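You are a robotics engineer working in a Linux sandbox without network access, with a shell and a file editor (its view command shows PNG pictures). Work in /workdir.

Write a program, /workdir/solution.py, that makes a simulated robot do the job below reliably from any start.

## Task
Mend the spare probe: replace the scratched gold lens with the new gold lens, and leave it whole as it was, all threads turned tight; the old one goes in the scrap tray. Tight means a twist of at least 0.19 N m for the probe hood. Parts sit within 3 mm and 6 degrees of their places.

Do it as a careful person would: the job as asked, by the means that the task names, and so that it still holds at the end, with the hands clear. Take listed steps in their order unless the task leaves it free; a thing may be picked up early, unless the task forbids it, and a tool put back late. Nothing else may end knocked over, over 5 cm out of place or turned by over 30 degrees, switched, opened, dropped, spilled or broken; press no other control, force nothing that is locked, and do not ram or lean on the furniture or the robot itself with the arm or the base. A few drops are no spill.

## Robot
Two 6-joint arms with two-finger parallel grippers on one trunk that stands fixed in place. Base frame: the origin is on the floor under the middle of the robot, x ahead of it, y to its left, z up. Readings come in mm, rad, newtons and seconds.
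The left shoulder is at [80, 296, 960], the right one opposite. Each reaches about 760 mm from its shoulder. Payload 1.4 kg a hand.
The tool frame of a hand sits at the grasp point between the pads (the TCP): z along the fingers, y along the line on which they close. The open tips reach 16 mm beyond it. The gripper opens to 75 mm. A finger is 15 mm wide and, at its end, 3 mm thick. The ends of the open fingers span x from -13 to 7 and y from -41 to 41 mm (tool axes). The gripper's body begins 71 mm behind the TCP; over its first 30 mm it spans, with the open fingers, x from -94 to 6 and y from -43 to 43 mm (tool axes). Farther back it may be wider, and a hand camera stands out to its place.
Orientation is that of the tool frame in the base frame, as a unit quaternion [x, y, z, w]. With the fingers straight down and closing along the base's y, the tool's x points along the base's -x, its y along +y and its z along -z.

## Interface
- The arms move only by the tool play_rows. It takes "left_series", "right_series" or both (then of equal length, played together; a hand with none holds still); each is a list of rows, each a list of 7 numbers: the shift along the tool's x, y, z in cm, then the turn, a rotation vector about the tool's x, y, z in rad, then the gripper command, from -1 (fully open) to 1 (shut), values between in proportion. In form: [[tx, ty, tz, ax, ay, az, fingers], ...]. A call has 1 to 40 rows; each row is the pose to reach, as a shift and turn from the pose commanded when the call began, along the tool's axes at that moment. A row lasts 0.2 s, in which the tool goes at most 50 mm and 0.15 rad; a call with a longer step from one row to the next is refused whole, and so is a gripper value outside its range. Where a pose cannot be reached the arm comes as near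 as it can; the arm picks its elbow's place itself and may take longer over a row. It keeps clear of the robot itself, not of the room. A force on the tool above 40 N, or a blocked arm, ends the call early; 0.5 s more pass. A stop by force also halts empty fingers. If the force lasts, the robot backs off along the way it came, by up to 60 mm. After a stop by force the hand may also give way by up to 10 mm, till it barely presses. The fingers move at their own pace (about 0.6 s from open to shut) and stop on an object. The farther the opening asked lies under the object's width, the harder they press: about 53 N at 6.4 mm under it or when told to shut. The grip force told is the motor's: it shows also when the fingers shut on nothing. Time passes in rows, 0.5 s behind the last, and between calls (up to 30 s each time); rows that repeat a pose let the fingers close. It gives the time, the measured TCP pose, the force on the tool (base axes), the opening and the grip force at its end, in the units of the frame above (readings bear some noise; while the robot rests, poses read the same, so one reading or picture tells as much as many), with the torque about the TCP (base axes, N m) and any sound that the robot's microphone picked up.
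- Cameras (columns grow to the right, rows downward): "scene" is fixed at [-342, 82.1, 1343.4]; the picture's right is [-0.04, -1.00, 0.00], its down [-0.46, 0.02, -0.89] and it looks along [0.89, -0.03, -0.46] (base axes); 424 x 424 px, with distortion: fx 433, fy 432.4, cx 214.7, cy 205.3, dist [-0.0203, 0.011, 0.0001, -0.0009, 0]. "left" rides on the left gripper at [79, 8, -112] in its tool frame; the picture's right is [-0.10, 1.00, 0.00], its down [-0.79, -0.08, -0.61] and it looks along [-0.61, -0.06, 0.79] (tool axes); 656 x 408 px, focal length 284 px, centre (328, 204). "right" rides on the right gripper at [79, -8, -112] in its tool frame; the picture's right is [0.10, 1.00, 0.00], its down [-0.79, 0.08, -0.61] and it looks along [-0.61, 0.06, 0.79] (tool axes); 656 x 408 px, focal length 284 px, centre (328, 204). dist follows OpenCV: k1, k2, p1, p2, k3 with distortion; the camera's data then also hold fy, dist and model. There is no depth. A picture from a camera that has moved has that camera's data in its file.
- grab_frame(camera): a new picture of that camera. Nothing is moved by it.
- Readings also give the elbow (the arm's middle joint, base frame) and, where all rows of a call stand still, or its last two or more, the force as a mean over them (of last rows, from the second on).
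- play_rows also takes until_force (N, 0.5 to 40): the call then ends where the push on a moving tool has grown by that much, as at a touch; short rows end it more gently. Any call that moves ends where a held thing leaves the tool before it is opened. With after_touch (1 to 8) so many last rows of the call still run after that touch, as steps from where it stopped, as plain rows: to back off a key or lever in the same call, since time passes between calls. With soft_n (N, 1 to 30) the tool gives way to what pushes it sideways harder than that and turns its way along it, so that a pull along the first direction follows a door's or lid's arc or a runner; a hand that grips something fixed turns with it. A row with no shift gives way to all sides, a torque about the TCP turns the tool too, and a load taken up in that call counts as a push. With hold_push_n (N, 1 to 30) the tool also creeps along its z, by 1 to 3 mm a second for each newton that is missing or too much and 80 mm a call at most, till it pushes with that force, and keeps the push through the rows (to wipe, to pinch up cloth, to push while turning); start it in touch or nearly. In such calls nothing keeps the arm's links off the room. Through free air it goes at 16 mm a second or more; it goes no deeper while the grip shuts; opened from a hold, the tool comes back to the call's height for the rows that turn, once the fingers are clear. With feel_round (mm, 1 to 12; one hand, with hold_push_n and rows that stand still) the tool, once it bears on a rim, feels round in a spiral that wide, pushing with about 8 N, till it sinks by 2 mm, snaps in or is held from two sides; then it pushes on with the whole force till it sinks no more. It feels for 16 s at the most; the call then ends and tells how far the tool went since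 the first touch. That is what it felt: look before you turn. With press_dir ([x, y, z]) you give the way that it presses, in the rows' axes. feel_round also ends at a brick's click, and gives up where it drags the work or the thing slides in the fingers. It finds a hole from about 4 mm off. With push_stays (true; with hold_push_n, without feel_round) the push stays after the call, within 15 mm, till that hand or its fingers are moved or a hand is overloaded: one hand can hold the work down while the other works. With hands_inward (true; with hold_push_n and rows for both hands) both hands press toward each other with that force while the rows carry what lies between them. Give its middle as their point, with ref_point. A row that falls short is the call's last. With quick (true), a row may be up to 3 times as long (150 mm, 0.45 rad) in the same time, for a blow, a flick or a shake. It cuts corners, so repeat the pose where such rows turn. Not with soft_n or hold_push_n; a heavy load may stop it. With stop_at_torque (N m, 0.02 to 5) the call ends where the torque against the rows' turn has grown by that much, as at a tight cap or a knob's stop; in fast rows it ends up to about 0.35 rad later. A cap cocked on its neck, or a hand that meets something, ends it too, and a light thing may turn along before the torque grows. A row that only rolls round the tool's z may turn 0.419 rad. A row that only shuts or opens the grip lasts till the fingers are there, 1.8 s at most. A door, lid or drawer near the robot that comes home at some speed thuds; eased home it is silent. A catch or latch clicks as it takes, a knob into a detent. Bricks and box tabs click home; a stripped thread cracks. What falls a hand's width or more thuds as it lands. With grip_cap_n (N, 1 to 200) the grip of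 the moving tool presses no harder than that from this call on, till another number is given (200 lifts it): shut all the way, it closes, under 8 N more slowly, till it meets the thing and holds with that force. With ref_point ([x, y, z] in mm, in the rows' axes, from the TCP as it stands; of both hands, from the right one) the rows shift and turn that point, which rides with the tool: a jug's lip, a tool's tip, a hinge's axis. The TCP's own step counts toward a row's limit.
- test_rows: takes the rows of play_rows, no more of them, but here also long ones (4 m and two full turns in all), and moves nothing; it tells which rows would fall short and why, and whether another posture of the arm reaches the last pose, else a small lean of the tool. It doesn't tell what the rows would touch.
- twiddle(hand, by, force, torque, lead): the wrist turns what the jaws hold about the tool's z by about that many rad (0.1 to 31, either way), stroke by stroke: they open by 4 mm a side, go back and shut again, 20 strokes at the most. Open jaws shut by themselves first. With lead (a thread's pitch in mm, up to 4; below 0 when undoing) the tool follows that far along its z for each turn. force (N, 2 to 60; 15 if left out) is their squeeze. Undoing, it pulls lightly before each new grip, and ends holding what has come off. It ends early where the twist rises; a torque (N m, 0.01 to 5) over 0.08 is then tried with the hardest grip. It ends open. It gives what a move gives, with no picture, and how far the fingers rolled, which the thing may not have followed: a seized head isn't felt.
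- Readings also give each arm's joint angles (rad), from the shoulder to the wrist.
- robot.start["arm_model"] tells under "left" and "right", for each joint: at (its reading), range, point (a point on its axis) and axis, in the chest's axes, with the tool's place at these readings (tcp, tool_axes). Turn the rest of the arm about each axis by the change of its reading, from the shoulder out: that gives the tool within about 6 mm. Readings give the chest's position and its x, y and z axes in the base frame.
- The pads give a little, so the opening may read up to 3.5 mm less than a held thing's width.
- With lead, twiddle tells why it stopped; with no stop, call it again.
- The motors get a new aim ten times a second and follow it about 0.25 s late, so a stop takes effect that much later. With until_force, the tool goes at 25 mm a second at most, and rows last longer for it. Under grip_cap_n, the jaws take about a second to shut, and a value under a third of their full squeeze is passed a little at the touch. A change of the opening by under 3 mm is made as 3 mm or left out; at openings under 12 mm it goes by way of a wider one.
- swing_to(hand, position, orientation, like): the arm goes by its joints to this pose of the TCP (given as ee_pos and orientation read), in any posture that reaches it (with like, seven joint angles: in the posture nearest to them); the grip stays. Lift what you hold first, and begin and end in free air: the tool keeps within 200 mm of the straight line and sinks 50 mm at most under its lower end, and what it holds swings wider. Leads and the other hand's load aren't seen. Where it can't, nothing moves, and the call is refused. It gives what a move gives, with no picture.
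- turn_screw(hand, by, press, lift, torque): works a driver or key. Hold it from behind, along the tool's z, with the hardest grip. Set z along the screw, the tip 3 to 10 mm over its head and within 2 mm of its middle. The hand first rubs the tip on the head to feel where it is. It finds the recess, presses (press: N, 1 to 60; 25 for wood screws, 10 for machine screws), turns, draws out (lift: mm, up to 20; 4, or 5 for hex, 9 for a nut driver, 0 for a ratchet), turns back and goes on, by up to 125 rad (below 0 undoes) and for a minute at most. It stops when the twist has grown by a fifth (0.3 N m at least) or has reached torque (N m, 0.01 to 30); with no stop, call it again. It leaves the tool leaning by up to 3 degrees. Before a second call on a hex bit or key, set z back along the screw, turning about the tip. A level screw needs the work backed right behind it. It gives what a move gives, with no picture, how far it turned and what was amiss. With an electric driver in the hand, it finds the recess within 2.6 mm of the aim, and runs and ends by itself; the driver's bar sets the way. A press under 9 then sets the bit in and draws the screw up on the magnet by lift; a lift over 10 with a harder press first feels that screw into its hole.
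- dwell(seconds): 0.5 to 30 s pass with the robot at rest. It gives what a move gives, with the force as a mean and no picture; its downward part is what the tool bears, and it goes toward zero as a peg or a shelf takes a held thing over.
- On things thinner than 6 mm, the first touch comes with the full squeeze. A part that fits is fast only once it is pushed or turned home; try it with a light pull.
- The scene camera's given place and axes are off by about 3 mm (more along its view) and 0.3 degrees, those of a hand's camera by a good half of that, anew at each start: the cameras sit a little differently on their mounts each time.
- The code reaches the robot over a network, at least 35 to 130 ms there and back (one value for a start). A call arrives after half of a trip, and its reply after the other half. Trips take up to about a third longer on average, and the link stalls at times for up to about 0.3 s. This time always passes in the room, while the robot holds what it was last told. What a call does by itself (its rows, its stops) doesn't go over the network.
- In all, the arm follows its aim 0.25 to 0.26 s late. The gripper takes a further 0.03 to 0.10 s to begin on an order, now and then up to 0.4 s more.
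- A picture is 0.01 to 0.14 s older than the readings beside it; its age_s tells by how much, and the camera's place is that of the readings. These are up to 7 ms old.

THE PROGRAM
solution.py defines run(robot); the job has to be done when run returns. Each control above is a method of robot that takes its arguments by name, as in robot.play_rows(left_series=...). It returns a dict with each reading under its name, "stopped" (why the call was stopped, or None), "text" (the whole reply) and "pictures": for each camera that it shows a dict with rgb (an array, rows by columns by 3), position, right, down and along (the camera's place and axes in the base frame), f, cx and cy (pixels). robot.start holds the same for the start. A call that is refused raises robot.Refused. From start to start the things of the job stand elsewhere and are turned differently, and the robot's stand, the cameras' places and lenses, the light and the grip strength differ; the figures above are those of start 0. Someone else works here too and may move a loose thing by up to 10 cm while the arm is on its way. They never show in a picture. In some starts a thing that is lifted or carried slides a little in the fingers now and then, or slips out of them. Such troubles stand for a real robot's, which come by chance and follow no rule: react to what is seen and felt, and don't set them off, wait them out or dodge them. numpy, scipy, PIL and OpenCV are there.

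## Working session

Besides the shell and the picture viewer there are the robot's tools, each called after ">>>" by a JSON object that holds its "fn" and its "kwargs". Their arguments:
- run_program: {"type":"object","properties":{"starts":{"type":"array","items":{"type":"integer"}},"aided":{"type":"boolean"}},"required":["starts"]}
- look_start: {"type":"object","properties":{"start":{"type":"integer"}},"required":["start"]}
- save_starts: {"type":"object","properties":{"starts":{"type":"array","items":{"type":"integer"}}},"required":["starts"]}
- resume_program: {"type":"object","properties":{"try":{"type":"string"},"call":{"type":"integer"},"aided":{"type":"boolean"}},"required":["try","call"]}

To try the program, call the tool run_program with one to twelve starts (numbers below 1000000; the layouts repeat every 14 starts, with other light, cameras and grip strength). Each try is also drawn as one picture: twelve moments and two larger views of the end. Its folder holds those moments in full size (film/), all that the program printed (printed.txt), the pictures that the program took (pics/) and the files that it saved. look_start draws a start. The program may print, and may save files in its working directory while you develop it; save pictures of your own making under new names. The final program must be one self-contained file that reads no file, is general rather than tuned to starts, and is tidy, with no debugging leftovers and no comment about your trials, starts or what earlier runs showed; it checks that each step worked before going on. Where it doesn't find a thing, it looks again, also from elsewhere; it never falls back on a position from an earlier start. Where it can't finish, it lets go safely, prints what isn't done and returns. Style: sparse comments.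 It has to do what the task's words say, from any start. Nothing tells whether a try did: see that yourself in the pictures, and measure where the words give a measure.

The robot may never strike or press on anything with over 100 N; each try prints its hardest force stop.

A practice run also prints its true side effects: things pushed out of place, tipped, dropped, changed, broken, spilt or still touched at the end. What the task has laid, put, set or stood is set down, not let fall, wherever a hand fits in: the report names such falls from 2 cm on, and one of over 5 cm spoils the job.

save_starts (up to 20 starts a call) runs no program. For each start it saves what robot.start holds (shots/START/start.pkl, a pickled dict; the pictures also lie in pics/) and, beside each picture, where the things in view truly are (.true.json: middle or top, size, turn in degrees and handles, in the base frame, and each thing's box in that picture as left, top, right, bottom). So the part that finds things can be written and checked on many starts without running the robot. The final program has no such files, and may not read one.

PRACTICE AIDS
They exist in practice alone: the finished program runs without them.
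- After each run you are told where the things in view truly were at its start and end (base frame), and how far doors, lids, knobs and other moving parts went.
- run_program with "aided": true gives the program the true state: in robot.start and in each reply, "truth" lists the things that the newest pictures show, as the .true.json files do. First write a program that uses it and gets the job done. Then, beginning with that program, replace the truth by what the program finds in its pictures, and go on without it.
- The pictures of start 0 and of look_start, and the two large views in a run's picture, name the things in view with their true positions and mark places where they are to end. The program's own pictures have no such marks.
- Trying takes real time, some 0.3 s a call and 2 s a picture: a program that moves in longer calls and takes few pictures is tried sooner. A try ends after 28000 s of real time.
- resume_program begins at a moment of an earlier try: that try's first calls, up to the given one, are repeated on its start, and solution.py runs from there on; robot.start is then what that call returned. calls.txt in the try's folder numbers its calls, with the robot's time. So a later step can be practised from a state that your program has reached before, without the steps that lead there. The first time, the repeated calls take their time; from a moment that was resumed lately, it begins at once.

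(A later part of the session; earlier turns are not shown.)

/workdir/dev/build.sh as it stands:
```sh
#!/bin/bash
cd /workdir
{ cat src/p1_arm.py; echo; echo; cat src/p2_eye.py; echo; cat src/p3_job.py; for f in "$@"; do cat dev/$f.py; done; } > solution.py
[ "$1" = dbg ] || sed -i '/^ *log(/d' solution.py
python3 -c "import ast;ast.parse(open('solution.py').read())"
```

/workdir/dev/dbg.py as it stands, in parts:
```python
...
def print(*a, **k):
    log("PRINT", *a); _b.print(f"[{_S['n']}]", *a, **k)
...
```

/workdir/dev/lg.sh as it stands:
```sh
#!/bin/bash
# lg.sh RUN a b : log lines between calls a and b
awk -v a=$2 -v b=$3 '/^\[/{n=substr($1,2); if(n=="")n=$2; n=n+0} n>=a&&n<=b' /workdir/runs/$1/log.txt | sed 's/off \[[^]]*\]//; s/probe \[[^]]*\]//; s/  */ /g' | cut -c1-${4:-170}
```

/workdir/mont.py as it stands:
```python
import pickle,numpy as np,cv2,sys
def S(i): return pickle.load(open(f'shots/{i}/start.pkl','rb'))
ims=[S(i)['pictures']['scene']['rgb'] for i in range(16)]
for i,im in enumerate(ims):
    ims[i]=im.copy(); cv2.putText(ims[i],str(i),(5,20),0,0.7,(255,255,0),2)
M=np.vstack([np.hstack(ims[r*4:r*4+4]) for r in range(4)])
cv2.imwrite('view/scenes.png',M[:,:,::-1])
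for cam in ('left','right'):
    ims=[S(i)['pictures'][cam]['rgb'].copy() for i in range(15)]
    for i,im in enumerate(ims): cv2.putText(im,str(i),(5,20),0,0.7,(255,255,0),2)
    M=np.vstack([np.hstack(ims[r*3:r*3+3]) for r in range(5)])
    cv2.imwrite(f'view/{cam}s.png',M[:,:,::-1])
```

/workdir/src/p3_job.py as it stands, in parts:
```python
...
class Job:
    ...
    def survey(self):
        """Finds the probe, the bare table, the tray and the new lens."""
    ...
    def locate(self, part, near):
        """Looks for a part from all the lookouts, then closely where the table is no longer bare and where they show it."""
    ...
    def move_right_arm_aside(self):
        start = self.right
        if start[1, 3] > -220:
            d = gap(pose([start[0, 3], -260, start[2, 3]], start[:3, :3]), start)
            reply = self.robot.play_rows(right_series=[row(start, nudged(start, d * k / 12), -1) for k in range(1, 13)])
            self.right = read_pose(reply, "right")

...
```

View /workdir/view/m.png

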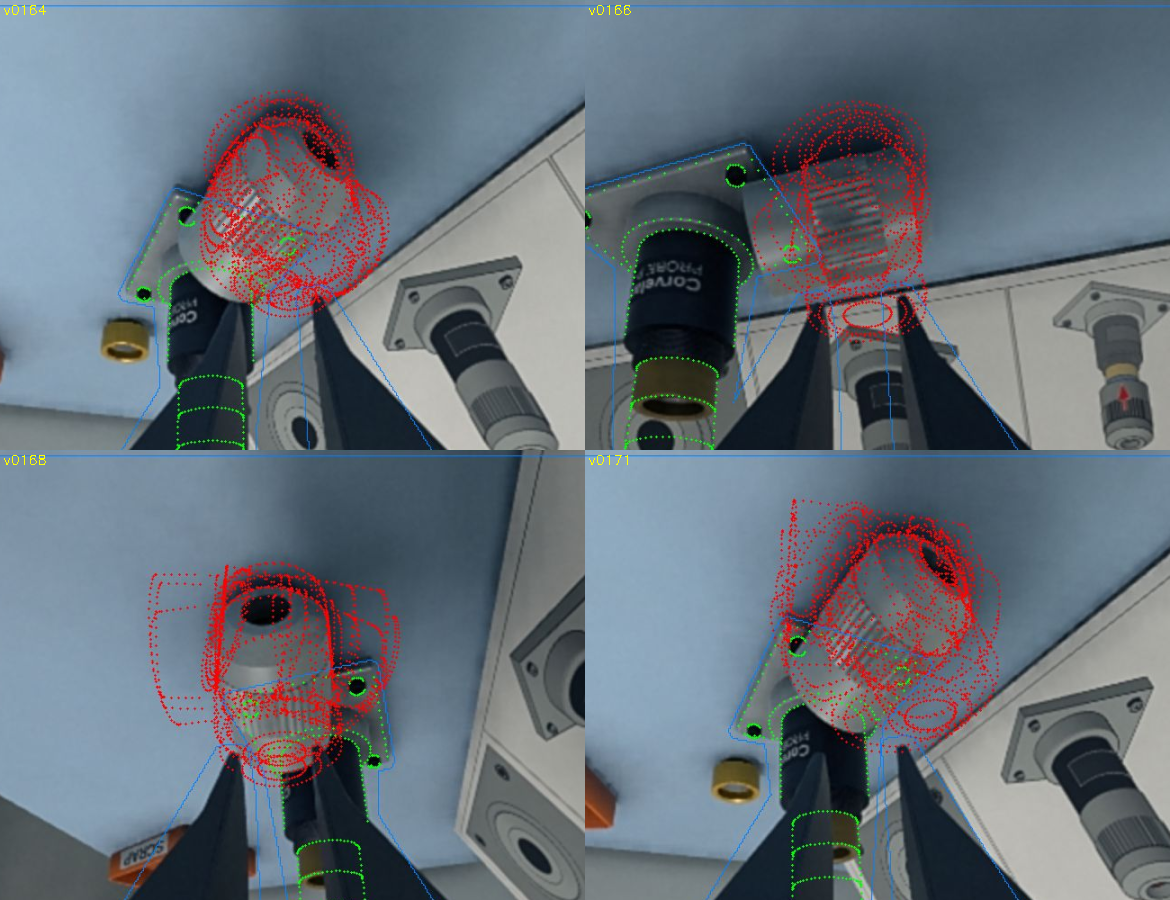

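```bash
cd /workdir && dev/build.sh && cp solution.py dev/final_v4.py && wc -l solution.py && grep -n "log(\|_S\[\|DEV\|open(" solution.py; python3 -m pyflakes solution.py 2>/dev/null; diff dev/final_v3.py solution.py; awk 'length>130' solution.py | wc -l
```

```text
1587 solution.py
488:        light = np.log(cv2.GaussianBlur(self.rgb, (0, 0), 1.5) + 4)
696a697,708
> def peaks(field, least):
>     return list(CELLS[(field > least) & (field == cv2.dilate(field, disc(30)))])
> 
> 
> def by_votes(feet, near):
>     """Distinct places, first those on which most of the feet agree."""
>     while feet:
>         place = max(feet, key=lambda foot: sum(norm(foot - other) < 25 for other in feet) - norm(foot - near) / 150)
>         feet = [foot for foot in feet if norm(foot - place) > 30]
>         yield place
> 
> 
915d926
<         contrast = (near - wide) * seen
917,918c928
<         peaks = CELLS[(contrast > 0.29) & (contrast == cv2.dilate(contrast, disc(30)))]
<         places = ends + [p for p in peaks if all(norm((p - end)[:2]) > 30 for end in ends)]
---
>         places = ends + [p for p in peaks((near - wide) * seen, 0.29) if all(norm((p - end)[:2]) > 30 for end in ends)]
976c986
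<         """Adds the bare table in a view to the map. Unseen ground beyond the probe may have things on it."""
---
>         """Adds the bare table in a view to the map, and gives it. Unseen ground beyond the probe may have things on it."""
979c989,990
<         self.table |= view.pick(view.bare_top(sure), view.project(CELLS))
---
>         bare = view.pick(view.bare_top(sure), view.project(CELLS))
>         self.table |= bare
983a995
>         return bare
1050,1051c1062,1063
<     def identify(self, part, foot):
<         """The pose of a part that rests any way up near a place, or None."""
---
>     def identify(self, part, foot, covered):
>         """The pose of a part that rests any way up near a place, or None. A covered place is tried even if no colour shows."""
1055c1067,1068
<             sights.append((view, [seen for seen in self.whereabouts(view, part, foot)[:1] if norm(seen - foot) < 45]))
---
>             feet = [seen for seen in self.whereabouts(view, part, foot)[:1] if norm(seen - foot) < 45]
>             sights.append((view, feet + [foot] * (covered and not self.in_tray(foot))))
1061c1074
<         return T if share > 0.53 else None
---
>         return T if share > (0.48 if covered else 0.53) else None
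1064c1077
<         """Looks for a part from all the lookouts, then closely at the places on which most of them agree."""
---
>         """Looks for a part from all the lookouts, then closely where the table is no longer bare and where they show it."""
1066c1079
<         feet = []
---
>         feet, covered = [], self.table * (part is self.hood)
1070c1083
<             self.map_table(view)
---
>             covered &= 1 - self.map_table(view)
1072,1077c1085,1092
<         for _ in range(6):
<             if feet and part.at is None:
<                 place = max(feet, key=lambda foot: sum(norm(foot - other) < 25 for other in feet) - norm(foot - near) / 150)
<                 part.at, feet = self.identify(part, place), [foot for foot in feet if norm(foot - place) > 30]
<         if part.at is None:
<             raise Trouble(f"the {part.name} was not found")
---
>         covered = cv2.GaussianBlur(np.float32(covered), (0, 0), 3.5)
>         spots = [foot for foot in peaks(covered, 0.45) if self.clearance(foot[None]) > 10 and not self.in_tray(foot)]
>         for places, most in ((spots, 2), (feet, 6)):
>             for place in itertools.islice(by_votes(places, near), most):
>                 part.at = self.identify(part, place, places is spots)
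>                 if part.at is not None:
>                     return
>         raise Trouble(f"the {part.name} was not found")
0
```

>>> {"fn": "run_program", "kwargs": {"starts": [500,501,502,503,504,505,506,507,508,509,510,511]}}

```text
start 500: the program ran to its end; ended at 1336 s after 729 calls; force stops 0; side effects: none; picture: runs/058_start500/film.png
truly, at the start (base frame, mm): gold lens middle [383.0, 70.0, 750.0], turned -92.0 degrees; probe hood middle [477.0, 124.0, 837.0], turned -45.0 degrees; scrap tray top [569.0, 61.0, 743.0], turned -113.0 degrees; optical flat case middle [237.0, 350.0, 749.0], turned -47.0 degrees; scrap tray middle [569.0, 61.0, 752.0], turned -113.0 degrees; leaflet middle [632.0, 331.0, 873.0], turned -56.0 degrees; brown mailer right outer wall middle [83.0, 426.0, 741.0], turned to -0.0 degrees (shut 90.0, open 0.0); brown mailer right back ear middle [135.0, 490.0, 741.0], turned to 0.0 degrees (shut 90.0, open 0.0); brown mailer right lid wing middle [186.0, 556.0, 741.0], turned to 0.0 degrees (shut 90.0, open 0.0)
truly, at the end (base frame, mm): red stop ring middle [478.0, 124.0, 849.0], turned -51.0 degrees; probe hood middle [477.0, 124.0, 837.0], turned 136.0 degrees; scratched gold lens middle [570.0, 58.0, 754.0], turned -50.0 degrees; scrap tray top [569.0, 61.0, 743.0], turned -113.0 degrees; leaflet middle [632.0, 331.0, 873.0], turned -56.0 degrees; scrap tray middle [569.0, 61.0, 752.0], turned -113.0 degrees; brown mailer right back ear middle [135.0, 490.0, 741.0], turned to 0.0 degrees (shut 90.0, open 0.0); brown mailer right outer wall middle [83.0, 426.0, 741.0], turned to -0.0 degrees (shut 90.0, open 0.0); brown mailer right lid wing middle [186.0, 556.0, 741.0], turned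 to 0.0 degrees (shut 90.0, open 0.0)
truly, parts that move: brown mailer right outer wall turns from 90 (shut) to 0 (open) degrees: -0 at the start, -0 to -0 on the way, -0 at the end; brown mailer right back ear turns from 90 (shut) to 0 (open) degrees: 0 at the start, 0 to 0 on the way, 0 at the end; brown mailer right lid wing turns from 90 (shut) to 0 (open) degrees: 0 at the start, 0 to 0 on the way, 0 at the end; brown mailer right inner wall turns from 90 (shut) to 0 (open) degrees: 0 at the start, 0 to 0 on the way, 0 at the end; brown mailer right wall top turns from 90 (shut) to 0 (open) degrees: 0 at the start, 0 to 0 on the way, 0 at the end
Mishap: it slipped out of the fingers.
Mishap: it slipped out of the fingers.

start 501: the program ran to its end; ended at 1264 s after 713 calls; force stops 0; side effects: none; picture: runs/058_start501/film.png
truly, at the start (base frame, mm): gold lens middle [497.0, 185.0, 750.0], turned -5.0 degrees; red stop ring middle [407.0, 124.0, 849.0], turned -45.0 degrees; probe hood middle [407.0, 124.0, 837.0], turned -45.0 degrees; scrap tray top [513.0, 72.0, 743.0], turned 128.0 degrees; leaflet middle [548.0, 364.0, 873.0], turned -37.0 degrees; scrap tray middle [513.0, 72.0, 752.0], turned 128.0 degrees
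truly, at the end (base frame, mm): red stop ring middle [406.0, 123.0, 849.0], turned -44.0 degrees; probe hood middle [407.0, 124.0, 837.0], turned 137.0 degrees; scratched gold lens middle [515.0, 74.0, 754.0], turned 16.0 degrees; scrap tray top [514.0, 72.0, 743.0], turned 128.0 degrees; leaflet middle [548.0, 364.0, 873.0], turned -37.0 degrees; scrap tray middle [514.0, 72.0, 752.0], turned 128.0 degrees
truly, parts that move: brown mailer right lid wing turns from 90 (shut) to 0 (open) degrees: 0 at the start, 0 to 0 on the way, 0 at the end
Mishap: it slipped out of the fingers.

start 502: the program ran to its end; ended at 1124 s after 634 calls; force stops 0; side effects: none; picture: runs/058_start502/film.png
truly, at the start (base frame, mm): gold lens middle [471.0, 49.0, 750.0], turned -157.0 degrees; red stop ring middle [407.0, 124.0, 849.0], turned -45.0 degrees; probe hood middle [407.0, 124.0, 837.0], turned -45.0 degrees; scrap tray top [316.0, 54.0, 743.0], turned 8.0 degrees; scrap tray middle [316.0, 54.0, 752.0], turned 8.0 degrees; leaflet middle [620.0, 294.0, 873.0], turned -52.0 degrees
truly, at the end (base frame, mm): red stop ring middle [407.0, 124.0, 849.0], turned -44.0 degrees; probe hood middle [407.0, 124.0, 837.0], turned 138.0 degrees; scratched gold lens middle [315.0, 49.0, 754.0], turned -107.0 degrees; scrap tray top [316.0, 54.0, 743.0], turned 8.0 degrees; leaflet middle [620.0, 294.0, 873.0], turned -52.0 degrees; scrap tray middle [316.0, 54.0, 752.0], turned 8.0 degrees

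start 503: the program ran to its end; ended at 1253 s after 687 calls; force stops 0; side effects: none; picture: runs/058_start503/film.png
truly, at the start (base frame, mm): gold lens middle [468.0, 166.0, 750.0], turned -168.0 degrees; probe hood middle [513.0, 88.0, 837.0], turned -45.0 degrees; optical flat case middle [272.0, 315.0, 749.0], turned -47.0 degrees; leaflet middle [612.0, 332.0, 873.0], turned -57.0 degrees; brown mailer right outer wall middle [118.0, 391.0, 741.0], turned to -0.0 degrees (shut 90.0, open 0.0); brown mailer right back ear middle [170.0, 455.0, 741.0], turned to 0.0 degrees (shut 90.0, open 0.0); brown mailer right lid wing middle [221.0, 521.0, 741.0], turned to 0.0 degrees (shut 90.0, open 0.0)
truly, at the end (base frame, mm): red stop ring middle [513.0, 89.0, 849.0], turned -44.0 degrees; probe hood middle [513.0, 88.0, 837.0], turned 139.0 degrees; scratched gold lens middle [631.0, -17.0, 754.0], turned -18.0 degrees; scrap tray top [634.0, -21.0, 743.0], turned -91.0 degrees; optical flat case middle [272.0, 315.0, 749.0], turned -47.0 degrees; leaflet middle [612.0, 332.0, 873.0], turned -57.0 degrees; brown mailer right back ear middle [170.0, 455.0, 741.0], turned to 0.0 degrees (shut 90.0, open 0.0); brown mailer right outer wall middle [118.0, 391.0, 741.0], turned to -0.0 degrees (shut 90.0, open 0.0); brown mailer right lid wing middle [221.0, 521.0, 741.0], turned to 0.0 degrees (shut 90.0, open 0.0)
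truly, parts that move: brown mailer right outer wall turns from 90 (shut) to 0 (open) degrees: -0 at the start, -0 to -0 on the way, -0 at the end; brown mailer right back ear turns from 90 (shut) to 0 (open) degrees: 0 at the start, 0 to 0 on the way, 0 at the end; brown mailer right lid wing turns from 90 (shut) to 0 (open) degrees: 0 at the start, 0 to 0 on the way, 0 at the end; brown mailer right inner wall turns from 90 (shut) to 0 (open) degrees: 0 at the start, 0 to 0 on the way, 0 at the end; brown mailer right wall top turns from 90 (shut) to 0 (open) degrees: 0 at the start, 0 to 0 on the way, 0 at the end; brown mailer back wall turns from 90 (shut) to 0 (open) degrees: -0 at the start, -0 to -0 on the way, -0 at the end
Mishap: the blue ring is not where it was.

start 504: the program ran to its end; ended at 1117 s after 640 calls; force stops 0; side effects: none; picture: runs/058_start504/film.png
truly, at the start (base frame, mm): gold lens middle [500.0, -53.0, 750.0], turned 78.0 degrees; red stop ring middle [442.0, 159.0, 849.0], turned -45.0 degrees; probe hood middle [442.0, 159.0, 837.0], turned -45.0 degrees; scrap tray top [450.0, 34.0, 743.0], turned -38.0 degrees; optical flat case middle [202.0, 385.0, 749.0], turned -47.0 degrees; leaflet middle [553.0, 325.0, 873.0], turned -47.0 degrees; scrap tray middle [450.0, 34.0, 752.0], turned -38.0 degrees; brown mailer right back ear middle [99.0, 525.0, 741.0], turned to 0.0 degrees (shut 90.0, open 0.0)
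truly, at the end (base frame, mm): red stop ring middle [442.0, 159.0, 849.0], turned -42.0 degrees; probe hood middle [442.0, 159.0, 837.0], turned 145.0 degrees; scratched gold lens middle [455.0, 29.0, 754.0], turned -61.0 degrees; scrap tray top [450.0, 34.0, 743.0], turned -38.0 degrees; leaflet middle [553.0, 325.0, 873.0], turned -47.0 degrees; optical flat case middle [202.0, 385.0, 749.0], turned -47.0 degrees; scrap tray middle [450.0, 34.0, 752.0], turned -38.0 degrees; brown mailer right back ear middle [99.0, 525.0, 741.0], turned to 0.0 degrees (shut 90.0, open 0.0); brown mailer right lid wing middle [151.0, 592.0, 741.0], turned to 0.0 degrees (shut 90.0, open 0.0)
truly, parts that move: brown mailer right back ear turns from 90 (shut) to 0 (open) degrees: 0 at the start, 0 to 0 on the way, 0 at the end; brown mailer right lid wing turns from 90 (shut) to 0 (open) degrees: 0 at the start, 0 to 0 on the way, 0 at the end

start 505: the program ran to its end; ended at 1442 s after 782 calls; force stops 0; side effects: none; picture: runs/058_start505/film.png
truly, at the start (base frame, mm): gold lens middle [518.0, -39.0, 750.0], turned 105.0 degrees; probe hood middle [513.0, 159.0, 837.0], turned -45.0 degrees; scrap tray top [654.0, 88.0, 743.0], turned -45.0 degrees; sphere case middle [202.0, 315.0, 752.0], turned -47.0 degrees; optical flat case middle [272.0, 385.0, 749.0], turned -47.0 degrees
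truly, at the end (base frame, mm): red stop ring middle [513.0, 158.0, 849.0], turned -29.0 degrees; probe hood middle [513.0, 159.0, 837.0], turned -30.0 degrees; scratched gold lens middle [652.0, 90.0, 754.0], turned -78.0 degrees; scrap tray top [654.0, 88.0, 743.0], turned -45.0 degrees; leaflet middle [710.0, 319.0, 873.0], turned -35.0 degrees; scrap tray middle [654.0, 88.0, 752.0], turned -45.0 degrees
truly, parts that move: brown mailer right inner wall turns from 90 (shut) to 0 (open) degrees: 0 at the start, 0 to 0 on the way, 0 at the end; brown mailer right wall top turns from 90 (shut) to 0 (open) degrees: 0 at the start, 0 to 0 on the way, 0 at the end; brown mailer right outer wall turns from 90 (shut) to 0 (open) degrees: -0 at the start, -0 to -0 on the way, -0 at the end; brown mailer right back ear turns from 90 (shut) to 0 (open) degrees: 0 at the start, 0 to 0 on the way, 0 at the end; brown mailer right lid wing turns from 90 (shut) to 0 (open) degrees: 0 at the start, 0 to 0 on the way, 0 at the end
Mishap: it slipped out of the fingers.

start 506: the program ran to its end; ended at 1353 s after 731 calls; force stops 0; side effects: none; picture: runs/058_start506/film.png
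truly, at the start (base frame, mm): gold lens middle [598.0, 104.0, 750.0], turned -25.0 degrees; red stop ring middle [513.0, 230.0, 849.0], turned -45.0 degrees; probe hood middle [513.0, 230.0, 837.0], turned -45.0 degrees; scrap tray top [458.0, 127.0, 743.0], turned 12.0 degrees; optical flat case middle [272.0, 456.0, 749.0], turned -47.0 degrees; scrap tray middle [458.0, 127.0, 752.0], turned 12.0 degrees; brown mailer right inner wall middle [164.0, 487.0, 741.0], turned to 0.0 degrees (shut 90.0, open 0.0); brown mailer right wall top middle [141.0, 509.0, 741.0], turned to 0.0 degrees (shut 90.0, open 0.0); leaflet middle [629.0, 441.0, 873.0], turned -45.0 degrees; brown mailer right outer wall middle [118.0, 532.0, 741.0], turned to -0.0 degrees (shut 90.0, open 0.0); brown mailer right front ear middle [54.0, 481.0, 741.0], turned to -0.0 degrees (shut 90.0, open 0.0)
truly, at the end (base frame, mm): red stop ring middle [512.0, 230.0, 849.0], turned -69.0 degrees; probe hood middle [513.0, 230.0, 837.0], turned 140.0 degrees; scratched gold lens middle [459.0, 123.0, 754.0], turned -123.0 degrees; scrap tray top [458.0, 127.0, 743.0], turned 12.0 degrees; scrap tray middle [458.0, 127.0, 752.0], turned 12.0 degrees; leaflet middle [629.0, 441.0, 873.0], turned -45.0 degrees; brown mailer right inner wall middle [164.0, 487.0, 741.0], turned to 0.0 degrees (shut 90.0, open 0.0); brown mailer right wall top middle [141.0, 509.0, 741.0], turned to 0.0 degrees (shut 90.0, open 0.0); brown mailer right outer wall middle [118.0, 532.0, 741.0], turned to -0.0 degrees (shut 90.0, open 0.0)
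truly, parts that move: brown mailer right inner wall turns from 90 (shut) to 0 (open) degrees: 0 at the start, 0 to 0 on the way, 0 at the end; brown mailer right wall top turns from 90 (shut) to 0 (open) degrees: 0 at the start, 0 to 0 on the way, 0 at the end; brown mailer right outer wall turns from 90 (shut) to 0 (open) degrees: -0 at the start, -0 to -0 on the way, -0 at the end; brown mailer right front ear turns from 90 (shut) to 0 (open) degrees: -0 at the start, -0 to -0 on the way, -0 at the end; brown mailer right back ear turns from 90 (shut) to 0 (open) degrees: 0 at the start, 0 to 0 on the way, 0 at the end; brown mailer front wall turns from 90 (shut) to 0 (open) degrees: 0 at the start, 0 to 0 on the way, 0 at the end; brown mailer right lid wing turns from 90 (shut) to 0 (open) degrees: 0 at the start, 0 to 0 on the way, 0 at the end
Mishap: it slipped out of the fingers.

start 507: the program ran to its end; ended at 721 s after 371 calls; force stops 0; side effects: none; picture: runs/058_start507/film.png
truly, at the start (base frame, mm): gold lens middle [543.0, -96.0, 750.0], turned 157.0 degrees; red stop ring middle [442.0, 159.0, 849.0], turned -45.0 degrees; probe hood middle [442.0, 159.0, 837.0], turned -45.0 degrees; scrap tray top [482.0, 16.0, 743.0], turned 92.0 degrees; leaflet middle [528.0, 306.0, 873.0], turned -47.0 degrees; optical flat case middle [202.0, 385.0, 749.0], turned -47.0 degrees; scrap tray middle [482.0, 16.0, 752.0], turned 92.0 degrees
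truly, at the end (base frame, mm): gold lens middle [543.0, -96.0, 750.0], turned 157.0 degrees; blue lens middle [374.0, -10.0, 750.0], turned -69.0 degrees; red stop ring middle [367.0, 253.0, 750.0], turned -48.0 degrees; probe hood middle [364.0, 84.0, 772.0], turned 115.0 degrees; scratched gold lens middle [485.0, 15.0, 754.0], turned -29.0 degrees; scrap tray top [482.0, 15.0, 743.0], turned 92.0 degrees; leaflet middle [528.0, 306.0, 873.0], turned -47.0 degrees; optical flat case middle [202.0, 385.0, 749.0], turned -47.0 degrees; scrap tray middle [482.0, 15.0, 752.0], turned 92.0 degrees; brown mailer right back ear middle [99.0, 525.0, 741.0], turned to 0.0 degrees (shut 90.0, open 0.0)
truly, parts that move: brown mailer right back ear turns from 90 (shut) to 0 (open) degrees: 0 at the start, 0 to 0 on the way, 0 at the end; brown mailer right inner wall turns from 90 (shut) to 0 (open) degrees: 0 at the start, 0 to 0 on the way, 0 at the end
Mishap: the new lens is not where it was.
Mishap: the new lens was not found.
Mishap: the new lens was not found.
Mishap: the new lens was not found.
Stopped: the same step keeps failing. Not done: the blue ring is not on the probe; the red ring is not on the probe; the hood is not on the probe; the new lens is not on the probe; the hood is not checked as tight.

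start 508: the program ran to its end; ended at 1069 s after 604 calls; force stops 0; side effects: none; picture: runs/058_start508/film.png
truly, at the start (base frame, mm): gold lens middle [531.0, 37.0, 750.0], turned 145.0 degrees; red stop ring middle [477.0, 194.0, 849.0], turned -45.0 degrees; probe hood middle [477.0, 194.0, 837.0], turned -45.0 degrees; scrap tray top [619.0, 124.0, 743.0], turned -45.0 degrees; leaflet middle [631.0, 454.0, 873.0], turned -45.0 degrees; scrap tray middle [619.0, 124.0, 752.0], turned -45.0 degrees
truly, at the end (base frame, mm): red stop ring middle [477.0, 195.0, 849.0], turned -47.0 degrees; probe hood middle [477.0, 194.0, 837.0], turned 120.0 degrees; scratched gold lens middle [624.0, 125.0, 754.0], turned -3.0 degrees; scrap tray top [619.0, 124.0, 743.0], turned -45.0 degrees; leaflet middle [631.0, 454.0, 873.0], turned -45.0 degrees; scrap tray middle [619.0, 124.0, 752.0], turned -45.0 degrees
truly, parts that move: brown mailer right front ear turns from 90 (shut) to 0 (open) degrees: -0 at the start, -0 to -0 on the way, -0 at the end; brown mailer right inner wall turns from 90 (shut) to 0 (open) degrees: 0 at the start, 0 to 0 on the way, 0 at the end

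start 509: the program ran to its end; ended at 1171 s after 657 calls; force stops 0; side effects: none; picture: runs/058_start509/film.png
truly, at the start (base frame, mm): gold lens middle [413.0, -30.0, 750.0], turned 18.0 degrees; probe hood middle [477.0, 124.0, 837.0], turned -45.0 degrees; scrap tray top [571.0, 61.0, 743.0], turned -84.0 degrees; optical flat case middle [237.0, 350.0, 749.0], turned -47.0 degrees; brown mailer right inner wall middle [128.0, 381.0, 741.0], turned to 0.0 degrees (shut 90.0, open 0.0); scrap tray middle [571.0, 61.0, 752.0], turned -84.0 degrees; leaflet middle [671.0, 282.0, 873.0], turned -58.0 degrees
truly, at the end (base frame, mm): red stop ring middle [477.0, 124.0, 849.0], turned -44.0 degrees; probe hood middle [477.0, 124.0, 837.0], turned 143.0 degrees; scratched gold lens middle [570.0, 58.0, 754.0], turned -90.0 degrees; scrap tray top [571.0, 61.0, 743.0], turned -84.0 degrees; optical flat case middle [237.0, 350.0, 749.0], turned -47.0 degrees; brown mailer right inner wall middle [128.0, 381.0, 741.0], turned to 0.0 degrees (shut 90.0, open 0.0); scrap tray middle [571.0, 61.0, 752.0], turned -84.0 degrees; leaflet middle [671.0, 282.0, 873.0], turned -58.0 degrees
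truly, parts that move: brown mailer right inner wall turns from 90 (shut) to 0 (open) degrees: 0 at the start, 0 to 0 on the way, 0 at the end

start 510: the program ran to its end; ended at 726 s after 382 calls; force stops 0; side effects: none; picture: runs/058_start510/film.png
truly, at the start (base frame, mm): gold lens middle [563.0, 77.0, 750.0], turned -58.0 degrees; probe hood middle [513.0, 159.0, 837.0], turned -45.0 degrees; scrap tray top [514.0, -56.0, 743.0], turned -112.0 degrees; scrap tray middle [514.0, -56.0, 752.0], turned -112.0 degrees; brown mailer right back ear middle [170.0, 525.0, 741.0], turned to 0.0 degrees (shut 90.0, open 0.0); brown mailer right lid wing middle [221.0, 592.0, 741.0], turned to 0.0 degrees (shut 90.0, open 0.0); brown mailer right wall top middle [141.0, 439.0, 741.0], turned to 0.0 degrees (shut 90.0, open 0.0); brown mailer right inner wall middle [164.0, 416.0, 741.0], turned to 0.0 degrees (shut 90.0, open 0.0); brown mailer right outer wall middle [118.0, 461.0, 741.0], turned to -0.0 degrees (shut 90.0, open 0.0); optical flat case middle [272.0, 385.0, 749.0], turned -47.0 degrees; brown mailer back wall middle [94.0, 603.0, 741.0], turned to -0.0 degrees (shut 90.0, open 0.0); brown mailer lid middle [152.0, 661.0, 741.0], turned to -0.0 degrees (shut 90.0, open 0.0); sphere case middle [202.0, 315.0, 752.0], turned -47.0 degrees; brown mailer middle [35.0, 544.0, 741.0], turned -45.0 degrees; brown mailer tuck flap middle [207.0, 716.0, 741.0], turned to -0.0 degrees (shut 90.0, open 0.0); brown mailer front wall middle [-23.0, 486.0, 741.0], turned to 0.0 degrees (shut 90.0, open 0.0)
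truly, at the end (base frame, mm): gold lens middle [651.0, 57.0, 750.0], turned -61.0 degrees; blue lens middle [370.0, 183.0, 750.0], turned -48.0 degrees; probe hood middle [429.0, 86.0, 772.0], turned 109.0 degrees; scratched gold lens middle [514.0, -58.0, 754.0], turned -51.0 degrees; scrap tray top [514.0, -56.0, 743.0], turned -112.0 degrees; scrap tray middle [514.0, -56.0, 752.0], turned -112.0 degrees; leaflet middle [620.0, 306.0, 873.0], turned -47.0 degrees; brown mailer right inner wall middle [164.0, 416.0, 741.0], turned to 0.0 degrees (shut 90.0, open 0.0); brown mailer right wall top middle [141.0, 439.0, 741.0], turned to 0.0 degrees (shut 90.0, open 0.0); brown mailer right outer wall middle [118.0, 461.0, 741.0], turned to -0.0 degrees (shut 90.0, open 0.0); brown mailer right back ear middle [170.0, 525.0, 741.0], turned to 0.0 degrees (shut 90.0, open 0.0)
truly, parts that move: brown mailer right back ear turns from 90 (shut) to 0 (open) degrees: 0 at the start, 0 to 0 on the way, 0 at the end; brown mailer right lid wing turns from 90 (shut) to 0 (open) degrees: 0 at the start, 0 to 0 on the way, 0 at the end; brown mailer right wall top turns from 90 (shut) to 0 (open) degrees: 0 at the start, 0 to 0 on the way, 0 at the end; brown mailer right inner wall turns from 90 (shut) to 0 (open) degrees: 0 at the start, 0 to 0 on the way, 0 at the end; brown mailer right outer wall turns from 90 (shut) to 0 (open) degrees: -0 at the start, -0 to -0 on the way, -0 at the end; brown mailer back wall turns from 90 (shut) to 0 (open) degrees: -0 at the start, -0 to -0 on the way, -0 at the end; brown mailer lid turns from 90 (shut) to 0 (open) degrees: -0 at the start, -0 to -0 on the way, -0 at the end; brown mailer tuck flap turns from 90 (shut) to 0 (open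) degrees: -0 at the start, -0 to -0 on the way, -0 at the end
Mishap: the new lens is not where it was.
Mishap: the new lens was not found.
Mishap: the new lens was not found.
Mishap: the new lens was not found.
Stopped: the same step keeps failing. Not done: the blue ring is not on the probe; the red ring is not on the probe; the hood is not on the probe; the new lens is not on the probe; the hood is not checked as tight.

start 511: the program ran to its end; ended at 1097 s after 597 calls; force stops 0; side effects: none; picture: runs/058_start511/film.png
truly, at the start (base frame, mm): gold lens middle [576.0, 11.0, 750.0], turned -172.0 degrees; red stop ring middle [442.0, 159.0, 849.0], turned -45.0 degrees; probe hood middle [442.0, 159.0, 837.0], turned -45.0 degrees; scrap tray top [509.0, 81.0, 743.0], turned 147.0 degrees; scrap tray middle [509.0, 81.0, 752.0], turned 147.0 degrees; leaflet middle [601.0, 392.0, 873.0], turned -46.0 degrees; brown mailer right wall top middle [71.0, 439.0, 741.0], turned to 0.0 degrees (shut 90.0, open 0.0)
truly, at the end (base frame, mm): red stop ring middle [442.0, 159.0, 849.0], turned -45.0 degrees; probe hood middle [442.0, 159.0, 837.0], turned 138.0 degrees; scratched gold lens middle [510.0, 82.0, 754.0], turned 14.0 degrees; scrap tray top [509.0, 81.0, 743.0], turned 147.0 degrees; leaflet middle [601.0, 392.0, 873.0], turned -46.0 degrees; scrap tray middle [509.0, 81.0, 752.0], turned 147.0 degrees; brown mailer right wall top middle [71.0, 439.0, 741.0], turned to 0.0 degrees (shut 90.0, open 0.0); brown mailer right back ear middle [99.0, 525.0, 741.0], turned to 0.0 degrees (shut 90.0, open 0.0); brown mailer right outer wall middle [48.0, 461.0, 741.0], turned to -0.0 degrees (shut 90.0, open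 0.0)
truly, parts that move: brown mailer right wall top turns from 90 (shut) to 0 (open) degrees: 0 at the start, 0 to 0 on the way, 0 at the end; brown mailer right back ear turns from 90 (shut) to 0 (open) degrees: 0 at the start, 0 to 0 on the way, 0 at the end; brown mailer right outer wall turns from 90 (shut) to 0 (open) degrees: -0 at the start, -0 to -0 on the way, -0 at the end
```

```bash
cd /workdir && for s in 507 510; do grep grab runs/058_start$s/calls.txt | awk '{printf "%s:%s ", $1,$2}' | tail -c 800; echo; ls runs/058_start$s/pics | grep left.png | tail -55 | cut -c1-3 | tr '\n' ' '; echo; done
```

```text
3:3.5 5:6.7 7:10.0 9:13.7 12:18.7 15:26.1 17:29.9 23:38.5 25:42.9 85:226.3 89:232.2 94:238.9 117:274.8 121:283.0 136:306.2 140:313.3 143:317.1 147:322.3 152:329.0 164:347.2 168:354.5 181:373.7 185:381.8 189:387.0 194:393.6 203:407.2 206:412.9 220:433.8 224:440.4 228:445.6 233:452.3 241:463.9 244:469.3 258:490.4 263:499.7 268:506.5 277:519.7 281:524.6 284:533.5 286:536.6 288:539.9 290:543.6 292:548.2 294:551.3 296:555.2 298:557.9 300:565.3 302:573.0 304:577.6 306:583.2 311:589.4 314:596.5 316:599.6 318:603.1 320:606.8 322:611.4 324:614.5 326:618.4 328:621.1 330:628.4 332:636.1 334:640.7 336:646.2 341:652.2 344:659.5 346:662.6 348:665.8 350:669.5 352:674.1 354:677.2 356:681.1 358:683.8 360:691.1 362:698.8 364:703.5 366:709.0 
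215 219 223 229 238 242 256 261 265 270 279 282 297 302 307 317 321 324 326 329 331 333 335 337 339 341 344 346 348 353 356 358 360 363 365 367 369 371 373 376 378 380 385 388 390 392 394 397 399 401 403 405 407 409 412 
3:5.9 5:9.1 7:12.2 9:15.7 12:20.7 15:28.0 17:31.5 23:39.7 25:44.0 98:245.3 102:250.9 105:254.1 133:296.3 137:304.2 148:320.3 151:325.6 154:329.6 157:333.1 163:341.0 173:355.2 177:362.5 190:380.8 194:389.1 198:394.1 203:400.4 212:413.0 216:419.9 228:436.8 232:443.3 236:448.3 240:453.1 250:467.3 253:473.3 266:491.6 270:497.9 274:502.5 277:509.4 279:512.3 281:515.4 283:518.9 285:523.4 287:526.2 289:529.9 291:532.4 293:539.6 295:547.2 297:551.9 299:557.2 303:567.7 306:572.5 308:576.1 312:580.7 315:587.0 317:589.9 319:593.2 321:596.7 323:601.2 325:603.9 327:607.6 329:610.2 331:617.4 333:625.1 335:629.6 337:635.0 342:647.3 344:650.8 348:656.1 352:660.7 355:666.6 357:669.5 359:672.6 361:676.2 363:680.7 365:683.6 367:687.4 369:689.9 371:697.1 373:704.6 375:709.2 377:714.5 
248 252 265 269 273 278 288 291 305 309 314 317 319 321 323 325 327 330 332 334 336 338 340 345 348 350 354 357 360 362 364 366 368 370 372 374 377 379 381 386 388 392 397 400 402 404 406 408 410 412 414 417 419 421 423 
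```

```bash
cd /workdir/runs && A=058_start507/pics; B=058_start510/pics; python3 /workdir/dev/mont.py $A/{307,317,321,324,326,331,348,353}_left.png $B/{314,317,319,321,325,345,348,350}_left.png -c 4 -s 0.52 -g 1.5
```

```text
(no output)
```

View /workdir/view/m.png

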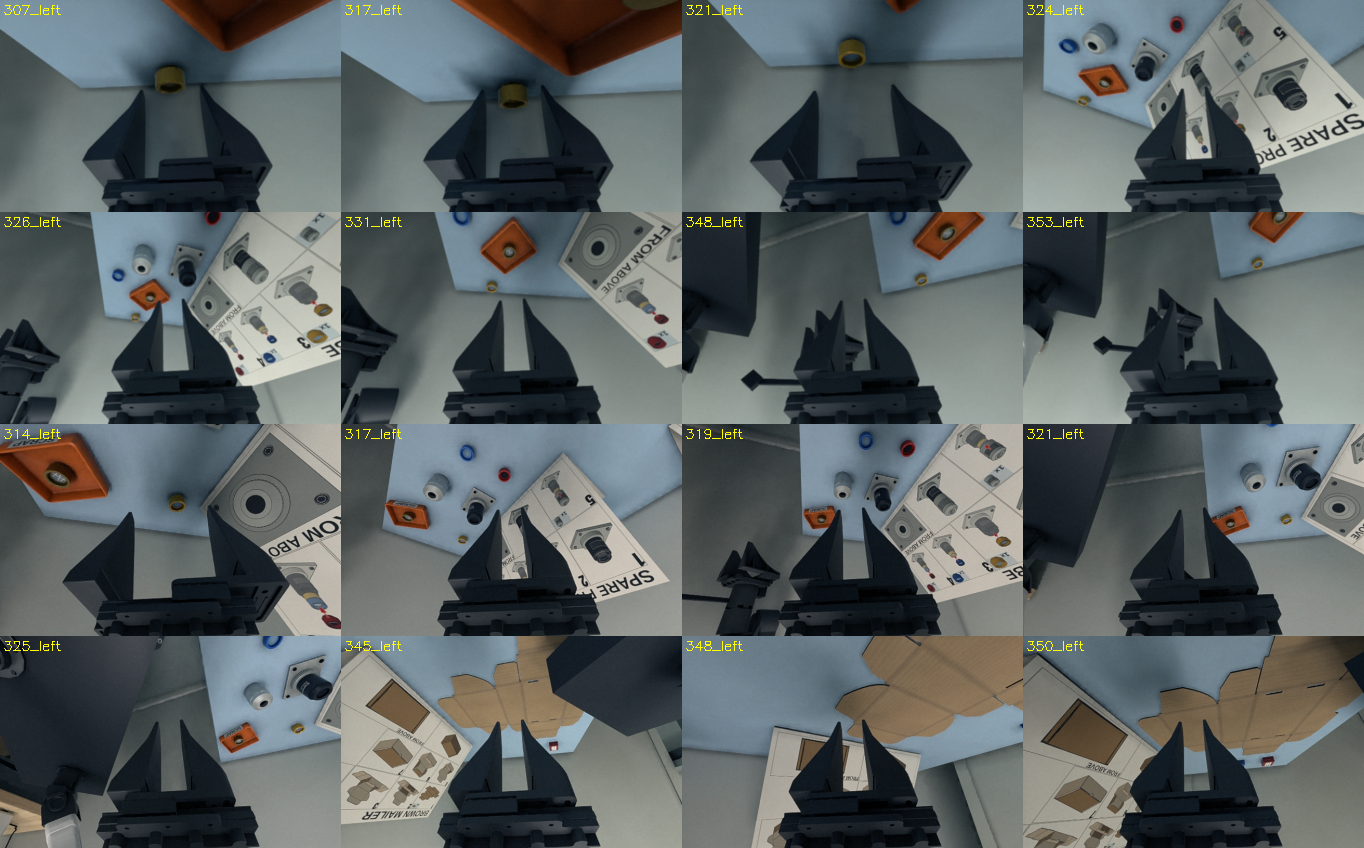

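```bash
cd /workdir && cat > dev/findnew.py <<'E'


# ======================= DEV: searches for the new lens right after the survey
def _work(self):
    self.move_right_arm_aside(); self.survey()
    _pk.dump({k: v for k, v in self.__dict__.items() if k in ("table", "off_table", "unseen", "tray", "right")} | dict(x=self.eye.x, mount=self.eye.mount, new=self.new.at, err=self.arm.error, start={k: v for k, v in self.robot.start.items() if k != "pictures"}), open("state.pkl", "wb"))
    self.locate(self.new, self.new.at[:3, 3]); _b.print("found", self.new.at[:3, 3])
Job.work = _work
Job.withdraw = lambda self: None
E
dev/build.sh dbg findnew && echo ok
```

```text
ok
```

>>> {"fn": "run_program", "kwargs": {"starts": [507,510], "aided": true}}

```text
start 507: the program ran to its end; ended at 90 s after 45 calls; force stops 0; side effects: none; picture: runs/059_start507/film.png
truly, at the start (base frame, mm): gold lens middle [543.0, -96.0, 750.0], turned 157.0 degrees; red stop ring middle [442.0, 159.0, 849.0], turned -45.0 degrees; probe hood middle [442.0, 159.0, 837.0], turned -45.0 degrees; scrap tray top [482.0, 16.0, 743.0], turned 92.0 degrees; leaflet middle [528.0, 306.0, 873.0], turned -47.0 degrees; optical flat case middle [202.0, 385.0, 749.0], turned -47.0 degrees; scrap tray middle [482.0, 16.0, 752.0], turned 92.0 degrees
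truly, at the end (base frame, mm): gold lens middle [543.0, -96.0, 750.0], turned 157.0 degrees; probe hood middle [442.0, 159.0, 837.0], turned -45.0 degrees; scrap tray top [482.0, 16.0, 743.0], turned 92.0 degrees; scrap tray middle [482.0, 16.0, 752.0], turned 92.0 degrees; leaflet middle [528.0, 306.0, 873.0], turned -47.0 degrees
truly, parts that move: brown mailer right back ear turns from 90 (shut) to 0 (open) degrees: 0 at the start, 0 to 0 on the way, 0 at the end; brown mailer right inner wall turns from 90 (shut) to 0 (open) degrees: 0 at the start, 0 to 0 on the way, 0 at the end
found [556.5 -95.1 760.4]

start 510: the program ran to its end; ended at 95 s after 49 calls; force stops 0; side effects: none; picture: runs/059_start510/film.png
truly, at the start (base frame, mm): gold lens middle [563.0, 77.0, 750.0], turned -58.0 degrees; probe hood middle [513.0, 159.0, 837.0], turned -45.0 degrees; scrap tray top [514.0, -56.0, 743.0], turned -112.0 degrees; scrap tray middle [514.0, -56.0, 752.0], turned -112.0 degrees; brown mailer right back ear middle [170.0, 525.0, 741.0], turned to 0.0 degrees (shut 90.0, open 0.0); brown mailer right lid wing middle [221.0, 592.0, 741.0], turned to 0.0 degrees (shut 90.0, open 0.0); brown mailer right wall top middle [141.0, 439.0, 741.0], turned to 0.0 degrees (shut 90.0, open 0.0); brown mailer right inner wall middle [164.0, 416.0, 741.0], turned to 0.0 degrees (shut 90.0, open 0.0); brown mailer right outer wall middle [118.0, 461.0, 741.0], turned to -0.0 degrees (shut 90.0, open 0.0); optical flat case middle [272.0, 385.0, 749.0], turned -47.0 degrees; brown mailer back wall middle [94.0, 603.0, 741.0], turned to -0.0 degrees (shut 90.0, open 0.0); brown mailer lid middle [152.0, 661.0, 741.0], turned to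 -0.0 degrees (shut 90.0, open 0.0); sphere case middle [202.0, 315.0, 752.0], turned -47.0 degrees; brown mailer middle [35.0, 544.0, 741.0], turned -45.0 degrees; brown mailer tuck flap middle [207.0, 716.0, 741.0], turned to -0.0 degrees (shut 90.0, open 0.0); brown mailer front wall middle [-23.0, 486.0, 741.0], turned to 0.0 degrees (shut 90.0, open 0.0)
truly, at the end (base frame, mm): gold lens middle [563.0, 77.0, 750.0], turned -58.0 degrees; probe hood middle [513.0, 159.0, 837.0], turned -45.0 degrees; scrap tray top [514.0, -56.0, 743.0], turned -112.0 degrees; scrap tray middle [514.0, -56.0, 752.0], turned -112.0 degrees; leaflet middle [620.0, 306.0, 873.0], turned -47.0 degrees
truly, parts that move: brown mailer right back ear turns from 90 (shut) to 0 (open) degrees: 0 at the start, 0 to 0 on the way, 0 at the end; brown mailer right lid wing turns from 90 (shut) to 0 (open) degrees: 0 at the start, 0 to 0 on the way, 0 at the end; brown mailer right wall top turns from 90 (shut) to 0 (open) degrees: 0 at the start, 0 to 0 on the way, 0 at the end; brown mailer right inner wall turns from 90 (shut) to 0 (open) degrees: 0 at the start, 0 to 0 on the way, 0 at the end; brown mailer right outer wall turns from 90 (shut) to 0 (open) degrees: -0 at the start, -0 to -0 on the way, -0 at the end; brown mailer back wall turns from 90 (shut) to 0 (open) degrees: -0 at the start, -0 to -0 on the way, -0 at the end; brown mailer lid turns from 90 (shut) to 0 (open) degrees: -0 at the start, -0 to -0 on the way, -0 at the end; brown mailer tuck flap turns from 90 (shut) to 0 (open) degrees: -0 at the start, -0 to -0 on the way, -0 at the end
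found [569.2  92.5 757.6]
```

```bash
cd /workdir && for s in 507 510; do dev/lg.sh 059_start$s 18 100 170 | grep "cands\|evidence\|votes\|STOP\|PRINT\|identi" | sed 's/array//g'; done;  python3 dev/mont.py runs/059_start507/map.png runs/059_start510/map.png -c 2 -s 0.6 -g 1
```

```text
[ 20 34.3] cands new lens
[ 22 37.4] cands new lens
[ 24 40.8] cands new lens [553.8 -92.2 740. ]
[ 26 44.4] cands new lens [555.9 -93.6 740. ]
[ 28 49.1] cands new lens [555.5 -92.2 740. ]
[ 30 52.2] cands new lens [556.2 -92.2 740. ]
[ 32 56.2] cands new lens [553.1 -91.5 740. ]
[ 34 59.1] cands new lens
[ 36 66.4] cands new lens [554.5 -94.3 740. ] [142.1 432.7 740. ] [155.2 563. 740. ]
[ 38 74.2] cands new lens
[ 40 78.9] cands new lens [555. -95.5 740. ]
[ 42 84.4] cands new lens
[ 42 84.4] votes [553.1 -91.5 740. ] 7 of 9
[ 45 89.6] cands new lens [557.2 -95.7 740. ]
[ 45 89.6] evidence 0.7 [556.5 -95.1 760.4] [0. 0. 1.]
[ 45 89.6] identified new lens [553.1 -91.5 740. ] (([556.5, -95.1, 760.4]), ([0., 0., 1.]))
[ 18 33.0] cands new lens [563.8 92.4 740. ]
[ 18 33.0] cands new lens [559.1 99.1 740. ]
[ 18 33.0] cands new lens [565.9 94.8 740. ]
[ 18 33.0] cands new lens [567.9 95.1 740. ]
[ 19 33.0] cands new lens [568.3 92.8 740. ]
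[ 22 38.8] cands new lens [567.6 92.1 740. ]
[ 24 41.7] cands new lens [565.6 84.2 740. ]
[ 26 44.8] cands new lens [569.3 92.8 740. ]
[ 28 48.4] cands new lens [567.5 91.7 740. ]
[ 30 53.0] cands new lens [565.9 94.6 740. ]
[ 32 55.9] cands new lens [569.5 92.3 740. ]
[ 34 59.6] cands new lens [569.2 92.4 740. ]
[ 36 62.1] cands new lens [568.3 91.7 740. ]
[ 38 69.3] cands new lens [568.6 90.5 740. ]
[ 40 77.0] cands new lens [568.6 91. 740. ]
[ 42 81.5] cands new lens [568.4 91.7 740. ]
[ 44 86.9] cands new lens [566.6 88.7 740. ]
[ 44 86.9] votes [569.3 92.8 740. ] 13 of 13
[ 47 92.9] cands new lens [567. 92. 740.]
[ 49 95.3] cands new lens [566.8 91.6 740. ]
[ 49 95.3] evidence 0.88 [569.2 92.5 757.6] [0. 0. 1.]
[ 49 95.3] identified new lens [569.3 92.8 740. ] (([569.2, 92.5, 757.6]), ([0., 0., 1.]))
```

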